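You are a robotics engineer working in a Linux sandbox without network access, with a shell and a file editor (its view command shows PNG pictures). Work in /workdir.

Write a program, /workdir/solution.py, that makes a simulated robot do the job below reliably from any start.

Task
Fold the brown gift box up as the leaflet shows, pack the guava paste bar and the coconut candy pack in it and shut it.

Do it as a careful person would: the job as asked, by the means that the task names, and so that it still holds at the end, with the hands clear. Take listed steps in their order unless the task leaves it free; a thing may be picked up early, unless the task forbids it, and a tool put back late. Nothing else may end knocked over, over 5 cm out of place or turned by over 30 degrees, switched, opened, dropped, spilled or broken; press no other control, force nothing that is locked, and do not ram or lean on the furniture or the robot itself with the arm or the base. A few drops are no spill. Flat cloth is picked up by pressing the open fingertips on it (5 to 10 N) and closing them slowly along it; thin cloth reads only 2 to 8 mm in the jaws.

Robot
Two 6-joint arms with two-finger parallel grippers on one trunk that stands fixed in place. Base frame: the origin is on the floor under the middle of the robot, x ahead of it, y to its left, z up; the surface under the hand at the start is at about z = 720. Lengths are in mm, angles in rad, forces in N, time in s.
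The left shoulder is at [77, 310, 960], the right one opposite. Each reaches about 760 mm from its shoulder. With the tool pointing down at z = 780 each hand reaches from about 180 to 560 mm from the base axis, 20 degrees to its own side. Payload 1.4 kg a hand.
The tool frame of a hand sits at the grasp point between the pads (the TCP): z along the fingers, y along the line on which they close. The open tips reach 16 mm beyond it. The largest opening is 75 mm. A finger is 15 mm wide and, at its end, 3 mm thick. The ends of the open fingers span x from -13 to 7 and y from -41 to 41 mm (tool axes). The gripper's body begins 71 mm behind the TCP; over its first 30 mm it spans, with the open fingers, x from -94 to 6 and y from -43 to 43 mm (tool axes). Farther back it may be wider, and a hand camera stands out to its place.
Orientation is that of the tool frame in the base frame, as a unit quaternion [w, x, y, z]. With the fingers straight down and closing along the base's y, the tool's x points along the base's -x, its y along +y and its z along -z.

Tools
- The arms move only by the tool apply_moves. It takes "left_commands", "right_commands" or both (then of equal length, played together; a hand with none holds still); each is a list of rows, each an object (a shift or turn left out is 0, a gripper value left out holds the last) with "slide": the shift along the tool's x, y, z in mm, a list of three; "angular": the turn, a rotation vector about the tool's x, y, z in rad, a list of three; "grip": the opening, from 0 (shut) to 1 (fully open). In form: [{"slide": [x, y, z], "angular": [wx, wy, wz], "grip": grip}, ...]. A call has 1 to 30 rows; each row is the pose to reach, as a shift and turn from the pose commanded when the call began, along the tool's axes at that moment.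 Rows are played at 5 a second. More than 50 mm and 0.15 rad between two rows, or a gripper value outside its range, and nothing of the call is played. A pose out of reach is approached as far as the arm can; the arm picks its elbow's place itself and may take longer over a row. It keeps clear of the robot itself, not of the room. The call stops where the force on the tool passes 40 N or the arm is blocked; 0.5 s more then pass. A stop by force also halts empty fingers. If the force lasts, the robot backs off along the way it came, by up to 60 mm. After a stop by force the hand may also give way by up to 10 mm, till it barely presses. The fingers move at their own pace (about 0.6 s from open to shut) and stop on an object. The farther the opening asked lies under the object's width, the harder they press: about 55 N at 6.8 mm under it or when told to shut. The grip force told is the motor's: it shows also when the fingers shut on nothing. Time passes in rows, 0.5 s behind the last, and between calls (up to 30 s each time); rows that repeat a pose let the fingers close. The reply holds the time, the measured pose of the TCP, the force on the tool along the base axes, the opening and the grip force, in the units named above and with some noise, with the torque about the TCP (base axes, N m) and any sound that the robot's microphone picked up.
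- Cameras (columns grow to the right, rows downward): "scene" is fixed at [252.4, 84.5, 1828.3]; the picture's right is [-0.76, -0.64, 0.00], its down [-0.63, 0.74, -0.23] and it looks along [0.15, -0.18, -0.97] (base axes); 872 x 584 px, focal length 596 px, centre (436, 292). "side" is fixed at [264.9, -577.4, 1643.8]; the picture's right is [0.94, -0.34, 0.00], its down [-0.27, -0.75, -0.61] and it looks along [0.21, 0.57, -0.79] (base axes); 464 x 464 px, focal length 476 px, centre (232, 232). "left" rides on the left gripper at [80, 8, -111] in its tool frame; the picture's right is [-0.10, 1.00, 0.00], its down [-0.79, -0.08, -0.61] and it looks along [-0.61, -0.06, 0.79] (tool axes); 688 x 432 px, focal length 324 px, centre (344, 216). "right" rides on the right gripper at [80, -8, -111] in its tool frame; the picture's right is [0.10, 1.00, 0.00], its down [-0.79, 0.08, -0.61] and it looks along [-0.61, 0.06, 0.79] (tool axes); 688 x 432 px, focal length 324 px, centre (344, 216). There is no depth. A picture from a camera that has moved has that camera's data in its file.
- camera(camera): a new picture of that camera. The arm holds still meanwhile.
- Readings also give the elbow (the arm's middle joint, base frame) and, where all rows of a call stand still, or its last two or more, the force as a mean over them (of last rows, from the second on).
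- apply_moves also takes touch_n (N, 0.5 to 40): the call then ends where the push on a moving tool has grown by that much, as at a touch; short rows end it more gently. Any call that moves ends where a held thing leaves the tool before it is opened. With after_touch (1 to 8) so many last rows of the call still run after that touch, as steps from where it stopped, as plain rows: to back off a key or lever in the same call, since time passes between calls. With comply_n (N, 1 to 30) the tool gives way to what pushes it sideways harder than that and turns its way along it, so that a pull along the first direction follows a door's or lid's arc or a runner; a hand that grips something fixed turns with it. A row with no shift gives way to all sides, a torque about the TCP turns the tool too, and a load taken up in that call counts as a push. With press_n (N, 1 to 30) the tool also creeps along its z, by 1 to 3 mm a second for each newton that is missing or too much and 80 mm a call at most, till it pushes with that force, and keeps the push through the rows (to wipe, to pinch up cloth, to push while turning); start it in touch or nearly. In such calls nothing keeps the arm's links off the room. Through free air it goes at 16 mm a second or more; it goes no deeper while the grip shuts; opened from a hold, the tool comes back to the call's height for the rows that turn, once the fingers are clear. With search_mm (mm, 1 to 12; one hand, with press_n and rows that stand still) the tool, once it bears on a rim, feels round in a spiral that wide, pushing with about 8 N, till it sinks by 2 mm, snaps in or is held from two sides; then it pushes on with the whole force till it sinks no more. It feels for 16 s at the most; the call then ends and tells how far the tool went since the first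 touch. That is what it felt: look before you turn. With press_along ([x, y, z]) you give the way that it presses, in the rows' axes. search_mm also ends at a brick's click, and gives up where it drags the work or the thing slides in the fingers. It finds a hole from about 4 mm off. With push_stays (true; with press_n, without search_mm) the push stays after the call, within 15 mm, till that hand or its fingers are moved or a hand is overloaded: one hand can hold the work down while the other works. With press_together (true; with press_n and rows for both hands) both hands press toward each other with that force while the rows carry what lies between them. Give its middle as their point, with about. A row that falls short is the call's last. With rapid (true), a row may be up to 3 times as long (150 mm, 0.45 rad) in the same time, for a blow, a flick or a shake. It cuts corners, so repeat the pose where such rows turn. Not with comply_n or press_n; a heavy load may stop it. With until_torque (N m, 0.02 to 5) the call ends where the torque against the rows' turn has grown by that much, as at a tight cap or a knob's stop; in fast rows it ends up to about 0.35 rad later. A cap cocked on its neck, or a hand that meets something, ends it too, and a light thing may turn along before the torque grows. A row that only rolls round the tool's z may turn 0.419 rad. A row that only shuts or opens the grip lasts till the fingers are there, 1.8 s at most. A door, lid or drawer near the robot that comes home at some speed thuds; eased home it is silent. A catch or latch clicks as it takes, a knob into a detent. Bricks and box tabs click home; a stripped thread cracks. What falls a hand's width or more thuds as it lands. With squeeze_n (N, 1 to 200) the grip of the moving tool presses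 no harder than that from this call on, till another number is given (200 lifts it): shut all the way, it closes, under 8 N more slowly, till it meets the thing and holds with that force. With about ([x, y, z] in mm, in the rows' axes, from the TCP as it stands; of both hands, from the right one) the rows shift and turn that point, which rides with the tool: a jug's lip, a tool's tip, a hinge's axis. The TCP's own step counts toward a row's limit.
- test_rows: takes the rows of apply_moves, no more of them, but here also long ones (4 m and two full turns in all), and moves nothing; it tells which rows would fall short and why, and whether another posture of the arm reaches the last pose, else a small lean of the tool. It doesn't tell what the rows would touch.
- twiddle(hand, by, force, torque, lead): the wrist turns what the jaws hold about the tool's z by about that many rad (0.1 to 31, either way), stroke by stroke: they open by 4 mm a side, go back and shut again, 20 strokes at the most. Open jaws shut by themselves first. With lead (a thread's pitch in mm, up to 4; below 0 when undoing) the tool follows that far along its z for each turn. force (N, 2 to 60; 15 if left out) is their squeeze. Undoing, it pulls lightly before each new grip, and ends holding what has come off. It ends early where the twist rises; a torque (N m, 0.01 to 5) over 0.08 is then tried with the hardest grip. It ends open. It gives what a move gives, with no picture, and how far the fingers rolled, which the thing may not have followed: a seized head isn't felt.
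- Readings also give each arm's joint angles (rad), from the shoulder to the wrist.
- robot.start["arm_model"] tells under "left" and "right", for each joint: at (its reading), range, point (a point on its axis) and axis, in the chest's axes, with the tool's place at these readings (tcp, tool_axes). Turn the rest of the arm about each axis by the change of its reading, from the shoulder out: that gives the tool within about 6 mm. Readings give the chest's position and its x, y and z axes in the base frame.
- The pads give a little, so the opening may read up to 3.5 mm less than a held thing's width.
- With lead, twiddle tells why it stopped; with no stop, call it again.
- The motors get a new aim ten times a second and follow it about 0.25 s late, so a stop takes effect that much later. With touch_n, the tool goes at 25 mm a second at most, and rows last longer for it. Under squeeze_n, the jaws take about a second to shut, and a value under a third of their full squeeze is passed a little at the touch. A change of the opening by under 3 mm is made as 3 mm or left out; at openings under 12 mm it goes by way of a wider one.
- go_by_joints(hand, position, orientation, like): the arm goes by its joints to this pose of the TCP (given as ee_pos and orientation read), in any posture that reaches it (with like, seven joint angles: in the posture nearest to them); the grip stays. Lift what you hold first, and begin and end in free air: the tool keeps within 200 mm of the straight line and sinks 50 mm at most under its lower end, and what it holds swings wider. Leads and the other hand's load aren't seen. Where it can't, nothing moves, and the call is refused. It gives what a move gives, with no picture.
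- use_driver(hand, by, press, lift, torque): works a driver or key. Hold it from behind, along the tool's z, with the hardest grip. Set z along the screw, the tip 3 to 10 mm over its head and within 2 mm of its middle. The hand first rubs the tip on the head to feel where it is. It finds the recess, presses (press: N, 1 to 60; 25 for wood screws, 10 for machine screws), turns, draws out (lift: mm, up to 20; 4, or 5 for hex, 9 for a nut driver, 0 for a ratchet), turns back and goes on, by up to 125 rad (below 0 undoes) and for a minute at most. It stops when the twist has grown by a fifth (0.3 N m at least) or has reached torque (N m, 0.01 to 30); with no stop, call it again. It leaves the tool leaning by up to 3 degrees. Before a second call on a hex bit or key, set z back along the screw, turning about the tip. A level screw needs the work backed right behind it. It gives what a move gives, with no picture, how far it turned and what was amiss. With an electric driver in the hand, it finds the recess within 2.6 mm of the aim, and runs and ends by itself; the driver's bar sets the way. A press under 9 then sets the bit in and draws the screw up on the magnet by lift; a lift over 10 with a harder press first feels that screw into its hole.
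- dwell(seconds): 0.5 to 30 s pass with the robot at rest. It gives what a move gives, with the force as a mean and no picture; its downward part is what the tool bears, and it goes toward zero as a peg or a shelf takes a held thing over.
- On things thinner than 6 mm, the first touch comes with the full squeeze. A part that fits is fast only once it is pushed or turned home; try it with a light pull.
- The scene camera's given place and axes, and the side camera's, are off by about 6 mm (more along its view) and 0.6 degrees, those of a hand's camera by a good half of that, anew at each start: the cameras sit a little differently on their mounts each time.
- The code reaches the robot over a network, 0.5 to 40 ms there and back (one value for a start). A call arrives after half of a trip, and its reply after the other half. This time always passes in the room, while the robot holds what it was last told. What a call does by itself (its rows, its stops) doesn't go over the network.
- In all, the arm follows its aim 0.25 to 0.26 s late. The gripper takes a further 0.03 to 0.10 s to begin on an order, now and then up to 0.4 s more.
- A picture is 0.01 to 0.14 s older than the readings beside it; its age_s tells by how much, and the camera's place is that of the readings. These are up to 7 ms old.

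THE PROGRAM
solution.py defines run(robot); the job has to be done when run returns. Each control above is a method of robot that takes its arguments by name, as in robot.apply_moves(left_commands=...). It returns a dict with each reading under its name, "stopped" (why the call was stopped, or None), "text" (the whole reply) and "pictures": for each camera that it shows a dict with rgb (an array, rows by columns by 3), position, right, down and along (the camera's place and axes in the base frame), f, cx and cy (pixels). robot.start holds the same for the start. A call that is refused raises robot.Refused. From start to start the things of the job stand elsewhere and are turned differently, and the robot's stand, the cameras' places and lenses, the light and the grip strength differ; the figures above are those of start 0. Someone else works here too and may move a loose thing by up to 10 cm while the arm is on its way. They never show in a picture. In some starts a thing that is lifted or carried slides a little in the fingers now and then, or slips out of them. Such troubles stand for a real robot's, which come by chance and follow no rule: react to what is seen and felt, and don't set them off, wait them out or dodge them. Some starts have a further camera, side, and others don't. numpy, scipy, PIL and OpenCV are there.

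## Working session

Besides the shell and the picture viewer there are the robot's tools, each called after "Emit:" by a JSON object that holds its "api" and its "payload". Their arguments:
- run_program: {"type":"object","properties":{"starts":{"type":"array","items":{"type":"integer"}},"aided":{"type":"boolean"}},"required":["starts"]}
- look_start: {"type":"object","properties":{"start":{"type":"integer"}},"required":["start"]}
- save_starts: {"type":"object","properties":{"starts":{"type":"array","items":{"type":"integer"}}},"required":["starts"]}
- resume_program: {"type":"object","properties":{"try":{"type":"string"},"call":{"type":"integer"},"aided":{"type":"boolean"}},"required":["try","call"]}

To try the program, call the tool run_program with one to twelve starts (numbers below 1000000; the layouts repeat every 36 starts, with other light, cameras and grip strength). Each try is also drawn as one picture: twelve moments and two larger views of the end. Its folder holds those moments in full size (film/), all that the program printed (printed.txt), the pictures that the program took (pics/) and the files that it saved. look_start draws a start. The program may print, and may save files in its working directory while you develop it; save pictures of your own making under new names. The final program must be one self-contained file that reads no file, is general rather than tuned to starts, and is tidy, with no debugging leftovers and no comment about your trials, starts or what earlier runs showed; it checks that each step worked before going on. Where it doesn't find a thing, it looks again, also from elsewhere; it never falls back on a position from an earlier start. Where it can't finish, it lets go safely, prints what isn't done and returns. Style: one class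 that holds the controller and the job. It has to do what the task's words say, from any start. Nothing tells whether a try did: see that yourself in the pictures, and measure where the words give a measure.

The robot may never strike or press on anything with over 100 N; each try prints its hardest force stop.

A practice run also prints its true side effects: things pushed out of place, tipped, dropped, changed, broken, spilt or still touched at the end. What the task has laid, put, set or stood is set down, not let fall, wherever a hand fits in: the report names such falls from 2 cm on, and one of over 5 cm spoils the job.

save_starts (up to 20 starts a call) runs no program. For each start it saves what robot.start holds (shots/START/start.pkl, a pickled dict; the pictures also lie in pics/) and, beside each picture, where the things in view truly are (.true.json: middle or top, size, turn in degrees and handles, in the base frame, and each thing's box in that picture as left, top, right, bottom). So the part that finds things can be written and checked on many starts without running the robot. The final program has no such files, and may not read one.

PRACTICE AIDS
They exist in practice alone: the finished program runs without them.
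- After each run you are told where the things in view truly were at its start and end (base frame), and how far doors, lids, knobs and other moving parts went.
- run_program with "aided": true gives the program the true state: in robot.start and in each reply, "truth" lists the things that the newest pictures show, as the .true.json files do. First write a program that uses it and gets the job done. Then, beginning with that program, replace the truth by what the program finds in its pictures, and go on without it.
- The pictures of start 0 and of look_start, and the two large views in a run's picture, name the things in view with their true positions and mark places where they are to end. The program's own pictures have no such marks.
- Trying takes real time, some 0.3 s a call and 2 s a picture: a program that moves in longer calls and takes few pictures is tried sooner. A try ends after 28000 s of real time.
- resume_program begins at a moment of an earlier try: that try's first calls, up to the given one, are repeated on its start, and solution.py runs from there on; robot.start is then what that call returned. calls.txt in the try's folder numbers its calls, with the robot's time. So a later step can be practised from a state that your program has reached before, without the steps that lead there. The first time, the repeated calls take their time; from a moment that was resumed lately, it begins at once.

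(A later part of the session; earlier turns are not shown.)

Emit:
{"api": "run_program", "payload": {"starts": [0,26,24,7,15,18], "aided": true}}

```text
start 0: the program ran to its end; ended at 259 s after 162 calls; force stops 0; side effects: sweets box is still touched; picture: runs/063_start0/film.png
truly, at the start (base frame, mm): brown gift box middle [388.0, -30.0, 721.0], turned -74.0 degrees; guava paste bar middle [537.0, 252.0, 730.0], turned 142.0 degrees; brown gift box inside top [392.0, -29.0, 723.0], turned -74.0 degrees; coconut candy pack middle [570.0, -299.0, 729.0], turned 52.0 degrees; brown gift box left inner wall middle [335.0, 151.0, 721.0], turned to -0.0 degrees (shut 90.0, open 0.0); brown gift box right inner wall middle [441.0, -211.0, 721.0], turned to -0.0 degrees (shut 90.0, open 0.0); brown gift box right front ear middle [340.0, -156.0, 721.0], turned to -0.0 degrees (shut 90.0, open 0.0); brown gift box right wall top middle [431.0, -179.0, 721.0], turned to -0.0 degrees (shut 90.0, open 0.0); brown gift box left wall top middle [344.0, 118.0, 721.0], turned to -0.0 degrees (shut 90.0, open 0.0)
truly, at the end (base frame, mm): brown gift box middle [383.0, -4.0, 721.0], turned -4.0 degrees; guava paste bar middle [527.0, 470.0, 730.0], turned 180.0 degrees; brown gift box inside top [383.0, 0.0, 723.0], turned -4.0 degrees; coconut candy pack middle [570.0, -299.0, 729.0], turned 52.0 degrees; brown gift box front wall middle [377.0, -84.0, 735.0], turned to 25.7 degrees (shut 90.0, open 0.0); brown gift box back wall middle [388.0, 79.0, 722.0], turned to 0.0 degrees (shut 90.0, open 0.0); brown gift box tuck flap middle [399.0, 236.0, 731.0], turned to 20.7 degrees (shut 90.0, open 0.0); brown gift box left front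 ear middle [270.0, -75.0, 735.0], turned to 0.0 degrees (shut 90.0, open 0.0); brown gift box left outer wall middle [263.0, 4.0, 722.0], turned to 0.0 degrees (shut 90.0, open 0.0); brown gift box right front ear middle [485.0, -90.0, 735.0], turned to 0.1 degrees (shut 90.0, open 0.0); brown gift box right outer wall middle [503.0, -12.0, 722.0], turned to 0.0 degrees (shut 90.0, open 0.0); brown gift box left back ear middle [281.0, 84.0, 722.0], turned to 0.0 degrees (shut 90.0, open 0.0); brown gift box left wall top middle [228.0, 6.0, 722.0], turned to -0.0 degrees (shut 90.0, open 0.0); brown gift box right back ear middle [496.0, 70.0, 722.0], turned to 0.1 degrees (shut 90.0, open 0.0); brown gift box right wall top middle [537.0, -15.0, 722.0], turned to -0.0 degrees (shut 90.0, open 0.0); brown gift box left inner wall middle [194.0, 8.0, 721.0], turned to -0.0 degrees (shut 90.0, open 0.0)
truly, parts that move: brown gift box left inner wall turns from 90 (shut) to 0 (open) degrees: -0 at the start, -0 to -0 on the way, -0 at the end; brown gift box right inner wall turns from 90 (shut) to 0 (open) degrees: -0 at the start, -0 to -0 on the way, 0 at the end; brown gift box right front ear turns from 90 (shut) to 0 (open) degrees: -0 at the start, -0 to 0.1 on the way, 0.1 at the end; brown gift box right wall top turns from 90 (shut) to 0 (open) degrees: -0 at the start, -0.1 to -0 on the way, -0 at the end; brown gift box left wall top turns from 90 (shut) to 0 (open) degrees: -0 at the start, -0 to -0 on the way, -0 at the end; brown gift box right outer wall turns from 90 (shut) to 0 (open) degrees: -0 at the start, -0 to 0.1 on the way, 0 at the end; brown gift box front wall turns from 90 (shut) to 0 (open) degrees: 0 at the start, 0 to 52.2 on the way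, 25.7 at the end; brown gift box left front ear turns from 90 (shut) to 0 (open) degrees: -0 at the start, -0 to -0 on the way, 0 at the end
Trying again to turn the blank: a move was stopped: stopped in row 29 (left hand): the arm was blocked (hand on something outside); the commanded pose is now the measured one.
Trying again to fold the back panel: a move was stopped: stopped in row 5 (left hand): the arm was blocked; the commanded pose is now the measured one.
Not done: a move was stopped: out of reach.
The hands could not be taken clear: a move was stopped: out of reach.

start 26: the program ran to its end; ended at 191 s after 118 calls; force stops 0; side effects: none; picture: runs/063_start26/film.png
truly, at the start (base frame, mm): brown gift box middle [545.0, 3.0, 721.0], turned 73.0 degrees; guava paste bar middle [579.0, 349.0, 730.0], turned 37.0 degrees; brown gift box inside top [542.0, 4.0, 723.0], turned 73.0 degrees; coconut candy pack middle [471.0, -385.0, 729.0], turned -156.0 degrees; brown gift box right lid wing middle [418.0, 147.0, 721.0], turned to 0.0 degrees (shut 90.0, open 0.0); brown gift box tuck flap middle [314.0, 75.0, 721.0], turned to -0.0 degrees (shut 90.0, open 0.0); brown gift box lid middle [388.0, 52.0, 721.0], turned to -0.0 degrees (shut 90.0, open 0.0); brown gift box right back ear middle [499.0, 130.0, 721.0], turned to 0.0 degrees (shut 90.0, open 0.0); brown gift box back wall middle [466.0, 28.0, 721.0], turned to -0.0 degrees (shut 90.0, open 0.0); brown gift box left lid wing middle [359.0, -44.0, 721.0], turned to 0.0 degrees (shut 90.0, open 0.0); brown gift box right outer wall middle [581.0, 118.0, 721.0], turned to -0.0 degrees (shut 90.0, open 0.0); brown gift box right wall top middle [591.0, 151.0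, 721.0], turned to -0.0 degrees (shut 90.0, open 0.0); brown gift box left back ear middle [436.0, -76.0, 721.0], turned to 0.0 degrees (shut 90.0, open 0.0); brown gift box right inner wall middle [601.0, 183.0, 721.0], turned to -0.0 degrees (shut 90.0, open 0.0); brown gift box right front ear middle [655.0, 82.0, 721.0], turned to -0.0 degrees (shut 90.0, open 0.0); brown gift box left outer wall middle [510.0, -112.0, 721.0], turned to -0.0 degrees (shut 90.0, open 0.0)
truly, at the end (base frame, mm): brown gift box middle [426.0, 20.0, 722.0], turned 3.0 degrees; guava paste bar middle [516.0, 480.0, 730.0], turned 0.0 degrees; brown gift box inside top [426.0, 24.0, 723.0], turned 3.0 degrees; coconut candy pack middle [466.0, -413.0, 729.0], turned 180.0 degrees; brown gift box tuck flap middle [413.0, 261.0, 721.0], turned to 0.0 degrees (shut 90.0, open 0.0); brown gift box lid middle [417.0, 184.0, 722.0], turned to -0.0 degrees (shut 90.0, open 0.0); brown gift box left lid wing middle [317.0, 178.0, 722.0], turned to 0.0 degrees (shut 90.0, open 0.0); brown gift box right lid wing middle [517.0, 189.0, 722.0], turned to 0.1 degrees (shut 90.0, open 0.0); brown gift box back wall middle [422.0, 103.0, 722.0], turned to 0.0 degrees (shut 90.0, open 0.0); brown gift box left back ear middle [315.0, 95.0, 722.0], turned to 0.0 degrees (shut 90.0, open 0.0); brown gift box right back ear middle [529.0, 107.0, 722.0], turned to 0.0 degrees (shut 90.0, open 0.0); brown gift box left front ear middle [324.0, -68.0, 722.0], turned to 0.1 degrees (shut 90.0, open 0.0); brown gift box front wall middle [431.0, -63.0, 722.0], turned to 0.0 degrees (shut 90.0, open 0.0); brown gift box left outer wall middle [307.0, 13.0, 721.0], turned to -0.1 degrees (shut 90.0, open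 0.0); brown gift box right front ear middle [538.0, -56.0, 722.0], turned to 0.0 degrees (shut 90.0, open 0.0); brown gift box left wall top middle [272.0, 11.0, 721.0], turned to -0.0 degrees (shut 90.0, open 0.0)
truly, parts that move: brown gift box right lid wing turns from 90 (shut) to 0 (open) degrees: 0 at the start, 0 to 0.1 on the way, 0.1 at the end; brown gift box tuck flap turns from 90 (shut) to 0 (open) degrees: -0 at the start, -0 to -0 on the way, 0 at the end; brown gift box lid turns from 90 (shut) to 0 (open) degrees: -0 at the start, -0 to -0 on the way, -0 at the end; brown gift box right back ear turns from 90 (shut) to 0 (open) degrees: 0 at the start, 0 to 0 on the way, 0 at the end; brown gift box back wall turns from 90 (shut) to 0 (open) degrees: -0 at the start, -0 to -0 on the way, 0 at the end; brown gift box left lid wing turns from 90 (shut) to 0 (open) degrees: 0 at the start, 0 to 0 on the way, 0 at the end; brown gift box right outer wall turns from 90 (shut) to 0 (open) degrees: -0 at the start, -0 to -0 on the way, 0 at the end; brown gift box right wall top turns from 90 (shut) to 0 (open) degrees: -0 at the start, -0 to -0 on the way, 0 at the end
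Trying again to turn the blank: a move was stopped: stopped in row 21 (right hand): the arm was blocked (hand on something outside); the commanded pose is now the measured one.
Trying again to calibrate the arms: a move was stopped: out of reach.
Not done: a move was stopped: out of reach.

start 24: the program ran to its end; ended at 243 s after 171 calls; force stops 0; side effects: none; picture: runs/063_start24/film.png
truly, at the start (base frame, mm): brown gift box middle [352.0, -17.0, 721.0], turned -141.0 degrees; guava paste bar middle [338.0, 247.0, 730.0], turned -106.0 degrees; brown gift box inside top [355.0, -20.0, 723.0], turned -141.0 degrees; coconut candy pack middle [378.0, -389.0, 729.0], turned -44.0 degrees; brown gift box front wall middle [300.0, 48.0, 721.0], turned to 0.0 degrees (shut 90.0, open 0.0); brown gift box right front ear middle [217.0, -21.0, 721.0], turned to -0.0 degrees (shut 90.0, open 0.0); brown gift box left front ear middle [385.0, 114.0, 721.0], turned to -0.0 degrees (shut 90.0, open 0.0); brown gift box right back ear middle [320.0, -148.0, 721.0], turned to 0.0 degrees (shut 90.0, open 0.0); brown gift box right wall top middle [232.0, -114.0, 721.0], turned to -0.0 degrees (shut 90.0, open 0.0); brown gift box right outer wall middle [259.0, -92.0, 721.0], turned to -0.0 degrees (shut 90.0, open 0.0); brown gift box right inner wall middle [205.0, -135.0, 721.0], turned to -0.0 degrees (shut 90.0, open 0.0); brown gift box right lid wing middle [378.0, -207.0, 721.0], turned to 0.0 degrees (shut 90.0, open 0.0); brown gift box left outer wall middle [446.0, 59.0, 721.0], turned to -0.0 degrees (shut 90.0, open 0.0); brown gift box back wall middle [405.0, -81.0, 721.0], turned to -0.0 degrees (shut 90.0, open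 0.0); brown gift box lid middle [456.0, -145.0, 721.0], turned to -0.0 degrees (shut 90.0, open 0.0); brown gift box left wall top middle [473.0, 81.0, 721.0], turned to -0.0 degrees (shut 90.0, open 0.0)
truly, at the end (base frame, mm): brown gift box middle [372.0, 8.0, 721.0], turned -176.0 degrees; guava paste bar middle [335.0, 412.0, 730.0], turned 1.0 degrees; brown gift box inside top [373.0, 4.0, 723.0], turned -176.0 degrees; coconut candy pack middle [381.0, -483.0, 729.0], turned 0.0 degrees; brown gift box tuck flap middle [391.0, -233.0, 722.0], turned to -0.0 degrees (shut 90.0, open 0.0); brown gift box lid middle [385.0, -156.0, 722.0], turned to -0.0 degrees (shut 90.0, open 0.0); brown gift box right lid wing middle [285.0, -164.0, 722.0], turned to 0.0 degrees (shut 90.0, open 0.0); brown gift box left lid wing middle [485.0, -148.0, 722.0], turned to 0.0 degrees (shut 90.0, open 0.0); brown gift box front wall middle [366.0, 90.0, 722.0], turned to 0.0 degrees (shut 90.0, open 0.0); brown gift box back wall middle [379.0, -75.0, 722.0], turned to 0.0 degrees (shut 90.0, open 0.0); brown gift box left front ear middle [473.0, 98.0, 722.0], turned to 0.0 degrees (shut 90.0, open 0.0); brown gift box right back ear middle [271.0, -82.0, 722.0], turned to 0.0 degrees (shut 90.0, open 0.0); brown gift box right front ear middle [259.0, 81.0, 722.0], turned to 0.0 degrees (shut 90.0, open 0.0); brown gift box left back ear middle [486.0, -65.0, 722.0], turned to 0.0 degrees (shut 90.0, open 0.0); brown gift box left outer wall middle [492.0, 17.0, 722.0], turned to 0.0 degrees (shut 90.0, open 0.0); brown gift box right outer wall middle [253.0, -1.0, 722.0], turned to 0.0 degrees (shut 90.0, open 0.0)
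truly, parts that move: brown gift box front wall turns from 90 (shut) to 0 (open) degrees: 0 at the start, 0 to 0 on the way, 0 at the end; brown gift box right front ear turns from 90 (shut) to 0 (open) degrees: -0 at the start, -0 to -0 on the way, 0 at the end; brown gift box left front ear turns from 90 (shut) to 0 (open) degrees: -0 at the start, -0 to -0 on the way, 0 at the end; brown gift box right back ear turns from 90 (shut) to 0 (open) degrees: 0 at the start, 0 to 0 on the way, 0 at the end; brown gift box right wall top turns from 90 (shut) to 0 (open) degrees: -0 at the start, -0 to -0 on the way, 0 at the end; brown gift box right outer wall turns from 90 (shut) to 0 (open) degrees: -0 at the start, -0 to -0 on the way, 0 at the end; brown gift box right inner wall turns from 90 (shut) to 0 (open) degrees: -0 at the start, -0 to -0 on the way, 0 at the end; brown gift box right lid wing turns from 90 (shut) to 0 (open) degrees: 0 at the start, 0 to 0 on the way, 0 at the end
Trying again to calibrate the arms: a move was stopped: out of reach.
Trying again to calibrate the arms: a move was stopped: out of reach.
Trying again to calibrate the arms: a move was stopped: out of reach.
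Not done: could not calibrate the arms.

start 7: the program ran to its end; ended at 771 s after 424 calls; force stops 0; side effects: none; picture: runs/063_start7/film.png
truly, at the start (base frame, mm): brown gift box middle [520.0, -36.0, 721.0], turned 102.0 degrees; guava paste bar middle [497.0, 243.0, 730.0], turned 7.0 degrees; brown gift box inside top [516.0, -37.0, 723.0], turned 102.0 degrees; coconut candy pack middle [537.0, -293.0, 729.0], turned 1.0 degrees; brown gift box left lid wing middle [379.0, -168.0, 721.0], turned to 0.0 degrees (shut 90.0, open 0.0); brown gift box left back ear middle [462.0, -158.0, 721.0], turned to 0.0 degrees (shut 90.0, open 0.0); brown gift box lid middle [359.0, -70.0, 721.0], turned to -0.0 degrees (shut 90.0, open 0.0); brown gift box back wall middle [438.0, -53.0, 721.0], turned to -0.0 degrees (shut 90.0, open 0.0); brown gift box tuck flap middle [283.0, -85.0, 721.0], turned to -0.0 degrees (shut 90.0, open 0.0); brown gift box left wall top middle [551.0, -188.0, 721.0], turned to -0.0 degrees (shut 90.0, open 0.0); brown gift box left outer wall middle [544.0, -154.0, 721.0], turned to -0.0 degrees (shut 90.0, open 0.0); brown gift box left inner wall middle [558.0, -221.0, 721.0], turned to -0.0 degrees (shut 90.0, open 0.0); brown gift box right lid wing middle [339.0, 28.0, 721.0], turned to 0.0 degrees (shut 90.0, open 0.0); brown gift box left front ear middle [621.0, -125.0, 721.0], turned to -0.0 degrees (shut 90.0, open 0.0); brown gift box right back ear middle [418.0, 52.0, 721.0], turned to 0.0 degrees (shut 90.0, open 0.0); brown gift box front wall middle [601.0, -20.0, 721.0], turned to 0.0 degrees (shut 90.0, open 0.0)
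truly, at the end (base frame, mm): brown gift box middle [430.0, 3.0, 721.0], turned -90.0 degrees; guava paste bar middle [506.0, 406.0, 730.0], turned 0.0 degrees; brown gift box inside top [434.0, 3.0, 723.0], turned -90.0 degrees; coconut candy pack middle [521.0, -486.0, 729.0], turned 0.0 degrees; brown gift box right wall top middle [430.0, -134.0, 766.0], turned to 38.8 degrees (shut 90.0, open 0.0); brown gift box left inner wall middle [429.0, 191.0, 722.0], turned to -0.0 degrees (shut 90.0, open 0.0); brown gift box right inner wall middle [430.0, -108.0, 784.0], turned to 70.8 degrees (shut 90.0, open 0.0); brown gift box left lid wing middle [500.0, 103.0, 833.0], turned to 0.1 degrees (shut 90.0, open 0.0); brown gift box left wall top middle [429.0, 158.0, 722.0], turned to -0.0 degrees (shut 90.0, open 0.0); brown gift box right lid wing middle [500.0, -97.0, 833.0], turned to 0.0 degrees (shut 90.0, open 0.0); brown gift box left front ear middle [360.0, 110.0, 745.0], turned to 0.1 degrees (shut 90.0, open 0.0); brown gift box right outer wall middle [430.0, -110.0, 742.0], turned to 40.8 degrees (shut 90.0, open 0.0); brown gift box left outer wall middle [429.0, 123.0, 722.0], turned to 0.2 degrees (shut 90.0, open 0.0); brown gift box right front ear middle [378.0, -83.0, 759.0], turned to 88.7 degrees (shut 90.0, open 0.0); brown gift box left back ear middle [489.0, 110.0, 751.0], turned to -9.3 degrees (shut 90.0, open 0.0); brown gift box right back ear middle [465.0, -88.0, 755.0], turned to 75.5 degrees (shut 90.0, open 0.0)
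truly, parts that move: brown gift box left lid wing turns from 90 (shut) to 0 (open) degrees: 0 at the start, 0 to 1.3 on the way, 0.1 at the end; brown gift box left back ear turns from 90 (shut) to 0 (open) degrees: 0 at the start, -22.4 to 0.1 on the way, -9.3 at the end; brown gift box lid turns from 90 (shut) to 0 (open) degrees: -0 at the start, -11.6 to 4.3 on the way, -0.4 at the end; brown gift box back wall turns from 90 (shut) to 0 (open) degrees: -0 at the start, -0 to 144.6 on the way, 80.5 at the end; brown gift box tuck flap turns from 90 (shut) to 0 (open) degrees: -0 at the start, -0 to 43.7 on the way, 16.8 at the end; brown gift box left wall top turns from 90 (shut) to 0 (open) degrees: -0 at the start, -0 to -0 on the way, -0 at the end; brown gift box left outer wall turns from 90 (shut) to 0 (open) degrees: -0 at the start, -0 to 1.2 on the way, 0.2 at the end; brown gift box left inner wall turns from 90 (shut) to 0 (open) degrees: -0 at the start, -0 to -0 on the way, -0 at the end
Trying again to turn the blank: a move was stopped: stopped in row 21 (left hand): the arm was blocked (hand on something outside); the commanded pose is now the measured one.
Not done: could not lock the right side wall.

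start 15: the program ran to its end; ended at 871 s after 541 calls; force stops 0; side effects: none; picture: runs/063_start15/film.png
truly, at the start (base frame, mm): brown gift box middle [361.0, -76.0, 721.0], turned -96.0 degrees; guava paste bar middle [310.0, 324.0, 730.0], turned -55.0 degrees; brown gift box inside top [365.0, -77.0, 723.0], turned -96.0 degrees; coconut candy pack middle [317.0, -425.0, 729.0], turned -29.0 degrees; brown gift box left wall top middle [378.0, 78.0, 721.0], turned to -0.0 degrees (shut 90.0, open 0.0); brown gift box left front ear middle [292.0, 40.0, 721.0], turned to -0.0 degrees (shut 90.0, open 0.0); brown gift box left inner wall middle [382.0, 111.0, 721.0], turned to -0.0 degrees (shut 90.0, open 0.0); brown gift box left outer wall middle [374.0, 43.0, 721.0], turned to -0.0 degrees (shut 90.0, open 0.0); brown gift box right outer wall middle [347.0, -195.0, 721.0], turned to -0.0 degrees (shut 90.0, open 0.0); brown gift box right wall top middle [343.0, -230.0, 721.0], turned to -0.0 degrees (shut 90.0, open 0.0); brown gift box right inner wall middle [340.0, -264.0, 721.0], turned to -0.0 degrees (shut 90.0, open 0.0); brown gift box left back ear middle [454.0, 22.0, 721.0], turned to 0.0 degrees (shut 90.0, open 0.0); brown gift box right front ear middle [268.0, -174.0, 721.0], turned to -0.0 degrees (shut 90.0, open 0.0); brown gift box right back ear middle [430.0, -192.0, 721.0], turned to 0.0 degrees (shut 90.0, open 0.0); brown gift box front wall middle [279.0, -67.0, 721.0], turned to 0.0 degrees (shut 90.0, open 0.0); brown gift box back wall middle [443.0, -85.0, 721.0], turned to -0.0 degrees (shut 90.0, open 0.0)
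truly, at the end (base frame, mm): brown gift box middle [406.0, 3.0, 722.0], turned -97.0 degrees; guava paste bar middle [413.0, -1.0, 733.0], turned -95.0 degrees; brown gift box inside top [410.0, 3.0, 723.0], turned -97.0 degrees; coconut candy pack middle [416.0, -11.0, 752.0], turned 85.0 degrees; brown gift box right wall top middle [397.0, -81.0, 784.0], turned to 94.5 degrees (shut 90.0, open 0.0); brown gift box left wall top middle [416.0, 88.0, 784.0], turned to 94.9 degrees (shut 90.0, open 0.0); brown gift box right outer wall middle [396.0, -85.0, 753.0], turned to 89.6 degrees (shut 90.0, open 0.0); brown gift box right back ear middle [425.0, -84.0, 751.0], turned to 89.5 degrees (shut 90.0, open 0.0); brown gift box left front ear middle [387.0, 91.0, 752.0], turned to 89.4 degrees (shut 90.0, open 0.0); brown gift box left outer wall middle [417.0, 91.0, 753.0], turned to 89.6 degrees (shut 90.0, open 0.0); brown gift box right inner wall middle [397.0, -77.0, 753.0], turned to 84.8 degrees (shut 90.0, open 0.0); brown gift box right lid wing middle [399.0, -72.0, 759.0], turned to 93.0 degrees (shut 90.0, open 0.0); brown gift box right front ear middle [368.0, -78.0, 752.0], turned to 89.4 degrees (shut 90.0, open 0.0); brown gift box left inner wall middle [416.0, 84.0, 753.0], turned to 84.5 degrees (shut 90.0, open 0.0); brown gift box left lid wing middle [417.0, 77.0, 759.0], turned to 97.1 degrees (shut 90.0, open 0.0); brown gift box left back ear middle [444.0, 85.0, 751.0], turned to 89.5 degrees (shut 90.0, open 0.0)
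truly, parts that move: brown gift box left wall top turns from 90 (shut) to 0 (open) degrees: -0 at the start, -0 to 99.5 on the way, 94.9 at the end; brown gift box left front ear turns from 90 (shut) to 0 (open) degrees: -0 at the start, -0.2 to 156.4 on the way, 89.4 at the end; brown gift box left inner wall turns from 90 (shut) to 0 (open) degrees: -0 at the start, -0 to 110.7 on the way, 84.5 at the end; brown gift box left outer wall turns from 90 (shut) to 0 (open) degrees: -0 at the start, -0 to 90.4 on the way, 89.6 at the end; brown gift box right outer wall turns from 90 (shut) to 0 (open) degrees: -0 at the start, -0 to 90.4 on the way, 89.6 at the end; brown gift box right wall top turns from 90 (shut) to 0 (open) degrees: -0 at the start, -0 to 97.9 on the way, 94.5 at the end; brown gift box right inner wall turns from 90 (shut) to 0 (open) degrees: -0 at the start, -0 to 107.1 on the way, 84.8 at the end; brown gift box left back ear turns from 90 (shut) to 0 (open) degrees: 0 at the start, -23 to 143.8 on the way, 89.5 at the end
Trying again to pack the guava paste bar: the guava paste bar is not in the fingers.
The box is folded, packed and shut.

start 18: the program ran to its end; ended at 139 s after 71 calls; force stops 0; side effects: none; picture: runs/063_start18/film.png
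truly, at the start (base frame, mm): brown gift box middle [539.0, -194.0, 721.0], turned 50.0 degrees; guava paste bar middle [598.0, 166.0, 730.0], turned -112.0 degrees; brown gift box inside top [535.0, -191.0, 723.0], turned 50.0 degrees; coconut candy pack middle [572.0, -413.0, 729.0], turned -52.0 degrees; brown gift box left inner wall middle [418.0, -339.0, 721.0], turned to -0.0 degrees (shut 90.0, open 0.0); brown gift box left wall top middle [440.0, -313.0, 721.0], turned to -0.0 degrees (shut 90.0, open 0.0); brown gift box left outer wall middle [462.0, -286.0, 721.0], turned to -0.0 degrees (shut 90.0, open 0.0)
truly, at the end (base frame, mm): brown gift box middle [539.0, -194.0, 721.0], turned 50.0 degrees; guava paste bar middle [685.0, 100.0, 730.0], turned -116.0 degrees; brown gift box inside top [535.0, -191.0, 723.0], turned 50.0 degrees; coconut candy pack middle [572.0, -413.0, 729.0], turned -52.0 degrees; brown gift box left inner wall middle [418.0, -339.0, 721.0], turned to -0.0 degrees (shut 90.0, open 0.0); brown gift box left wall top middle [440.0, -313.0, 721.0], turned to -0.0 degrees (shut 90.0, open 0.0); brown gift box left outer wall middle [462.0, -286.0, 721.0], turned to -0.0 degrees (shut 90.0, open 0.0); brown gift box left back ear middle [407.0, -224.0, 721.0], turned to 0.0 degrees (shut 90.0, open 0.0); brown gift box left lid wing middle [348.0, -166.0, 721.0], turned to 0.0 degrees (shut 90.0, open 0.0); brown gift box left front ear middle [533.0, -329.0, 721.0], turned to -0.0 degrees (shut 90.0, open 0.0); brown gift box back wall middle [475.0, -141.0, 721.0], turned to -0.0 degrees (shut 90.0, open 0.0); brown gift box lid middle [412.0, -89.0, 721.0], turned to -0.0 degrees (shut 90.0, open 0.0); brown gift box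 front wall middle [602.0, -247.0, 721.0], turned to 0.0 degrees (shut 90.0, open 0.0); brown gift box tuck flap middle [352.0, -39.0, 721.0], turned to -0.0 degrees (shut 90.0, open 0.0); brown gift box right back ear middle [545.0, -59.0, 721.0], turned to 0.0 degrees (shut 90.0, open 0.0); brown gift box right lid wing middle [476.0, -12.0, 721.0], turned to 0.0 degrees (shut 90.0, open 0.0)
truly, parts that move: brown gift box left inner wall turns from 90 (shut) to 0 (open) degrees: -0 at the start, -0 to -0 on the way, -0 at the end; brown gift box left wall top turns from 90 (shut) to 0 (open) degrees: -0 at the start, -0 to -0 on the way, -0 at the end; brown gift box left outer wall turns from 90 (shut) to 0 (open) degrees: -0 at the start, -0 to -0 on the way, -0 at the end; brown gift box left front ear turns from 90 (shut) to 0 (open) degrees: -0 at the start, -0 to -0 on the way, -0 at the end; brown gift box left back ear turns from 90 (shut) to 0 (open) degrees: 0 at the start, 0 to 0 on the way, 0 at the end; brown gift box left lid wing turns from 90 (shut) to 0 (open) degrees: 0 at the start, 0 to 0 on the way, 0 at the end; brown gift box tuck flap turns from 90 (shut) to 0 (open) degrees: -0 at the start, -0 to -0 on the way, -0 at the end; brown gift box right lid wing turns from 90 (shut) to 0 (open) degrees: 0 at the start, 0 to 0 on the way, 0 at the end
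Trying again to move the guava paste bar aside: the guava paste bar is not in the fingers.
Trying again to move the guava paste bar aside: the guava paste bar is not in the fingers.
Trying again to move the guava paste bar aside: the guava paste bar is out of reach.
Trying again to move the guava paste bar aside: the guava paste bar is out of reach.
Not done: could not move the guava paste bar aside.
```

```bash
cd /workdir; cat > sm.py <<'EOF'
import sys,glob,re,os
n=int(sys.argv[1]) if len(sys.argv)>1 else max(int(os.path.basename(d)[:3]) for d in glob.glob('runs/*'))
for d in sorted(glob.glob('runs/%03d_*'%n)):
    L=open(d+'/log.txt').read().split('\n'); steps=[]; out=[]
    for l in L:
        if '## ' in l: steps.append(l.split()[0]+':'+re.sub(r'the |panel|fold |side wall| paste bar| candy pack|aside','',l.split('## ')[1].split(' cpu')[0]).strip().replace('left ','L').replace('right ','R').replace(' ear','E').replace('  ',' '))
        elif 'SETBACK' in l or 'OVERRIDE' in l or 'Error' in l or 'no sight' in l: out.append(re.sub(r'\(the readings.*one| +',' ',l)[:250])
    print('==',d[5:],L[-2]); print(' ',' | '.join(steps)); [print('  ',o) for o in out[:int(os.environ.get('M',6))]]
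EOF
python sm.py
```

```text
== 063_start0 162  259 END cpu 27
  0:find blank | 36:move guava | 52:turn blank | 63:turn blank | 71:turn blank | 79:calibrate arms | 125:front | 139:tuck | 153:back
    57 88 SETBACK a move was stopped: stopped in row 29 (left hand): the arm was blocked (hand on something outside); the commanded pose is now the measured one in ['stroke', 'move_hands', 'play']
   111 172 no sighting right
   160 256 SETBACK a move was stopped: stopped in row 5 (left hand): the arm was blocked; the commanded pose is now the measured one in ['on_flat', 'raise_back', 'move', 'move_hands', 'play']
== 063_start15 541  871 END cpu 58
  0:find blank | 36:move guava | 52:turn blank | 60:turn blank | 68:calibrate arms | 114:front | 128:tuck | 142:back | 159:RbackE | 199:RfrontE | 211:lock right | 255:LbackE | 282:LfrontE | 294:lock left | 328:tuck | 341:pack guava | 359:pack guava | 381:pack coconut | 403:Rwing | 435:Lwing | 472:shut lid | 509:shut lid
   354 609 SETBACK the guava paste bar is not in the fingers in ['pack', 'pick', 'carry_pack', 'check_hold']
   512 830 obs shut_lid/look_again [412.3 3.3 -86.8] l[1.4 1. 1.9] err[-10.7 -5.4 -0.7] Lstrip=95(-7) Lfe=90 Linner=84(+8) Louter=90 Rstrip=94(-6) Lbe=90 front=89 back=91 Rwing=93 Lwing=97 lid=83 tuck=96(+8) OVERRIDE
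== 063_start18  71  107 END cpu 58
  0:find blank | 36:move guava | 49:move guava | 62:move guava | 65:move guava
    44 69 SETBACK the guava paste bar is not in the fingers in ['park', 'pick', 'carry_pack', 'check_hold']
    57 101 SETBACK the guava paste bar is not in the fingers in ['park', 'pick', 'carry_pack', 'check_hold']
    62 107 SETBACK the guava paste bar is out of reach in ['park', 'pick']
    65 107 SETBACK the guava paste bar is out of reach in ['park', 'pick']
== 063_start24 171  238 END cpu 41
  0:find blank | 36:move guava | 52:move coconut | 68:turn blank | 76:turn blank | 84:calibrate arms | 112:calibrate arms | 140:calibrate arms
   108 156 SETBACK a move was stopped: out of reach in ['calibrate', 'travel', 'play']
   136 195 SETBACK a move was stopped: out of reach in ['calibrate', 'travel', 'play']
   164 235 SETBACK a move was stopped: out of reach in ['calibrate', 'travel', 'play']
== 063_start26 118  190 END cpu 27
  0:find blank | 36:move guava | 52:move coconut | 68:turn blank | 79:turn blank | 87:turn blank | 95:turn blank | 103:turn blank | 111:calibrate arms
    73 109 SETBACK a move was stopped: stopped in row 21 (right hand): the arm was blocked (hand on something outside); the commanded pose is now the measured one in ['stroke', 'move_hands', 'play']
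   113 186 SETBACK a move was stopped: out of reach in ['calibrate', 'travel', 'play']
== 063_start7 424  770 END cpu 72
  0:find blank | 36:move guava | 52:move coconut | 68:turn blank | 79:turn blank | 87:turn blank | 95:turn blank | 103:turn blank | 111:turn blank | 119:calibrate arms | 165:front | 179:front | 193:tuck | 207:back | 224:back | 241:RbackE | 281:RfrontE | 293:lock right | 334:lock right | 375:lock right
    73 109 SETBACK a move was stopped: stopped in row 21 (left hand): the arm was blocked (hand on something outside); the commanded pose is now the measured one in ['stroke', 'move_hands', 'play']
   129 212 no sighting left
   154 243 no sighting right
   334 597 obs build_side [418. 12.4 -89. ] r[-2.4 -0.6 2.4] err[-8.4 1.7 0.2] Lbe=-9 back=81 Rbe=75(+13) front=91 Rinner=70(+22) Rfe=89 OVERRIDE
   337 601 obs build_side/raise_side/look_again [417.8 12.4 -89. ] r[-0.4 -1.7 -0. ] err[-8.5 1.9 0.4] Lbe=-9 back=81 front=91 Router=40 Rstrip=39(-18) Rinner=70 Rfe=89 OVERRIDE
   375 678 obs build_side [416.2 9. -89.9] r[-2.3 -0.2 2.2] err[-8.3 2. 0.3] Lbe=-9 back=81 Rbe=75(+13) front=91 Rinner=71(+22) Rfe=89 OVERRIDE
```

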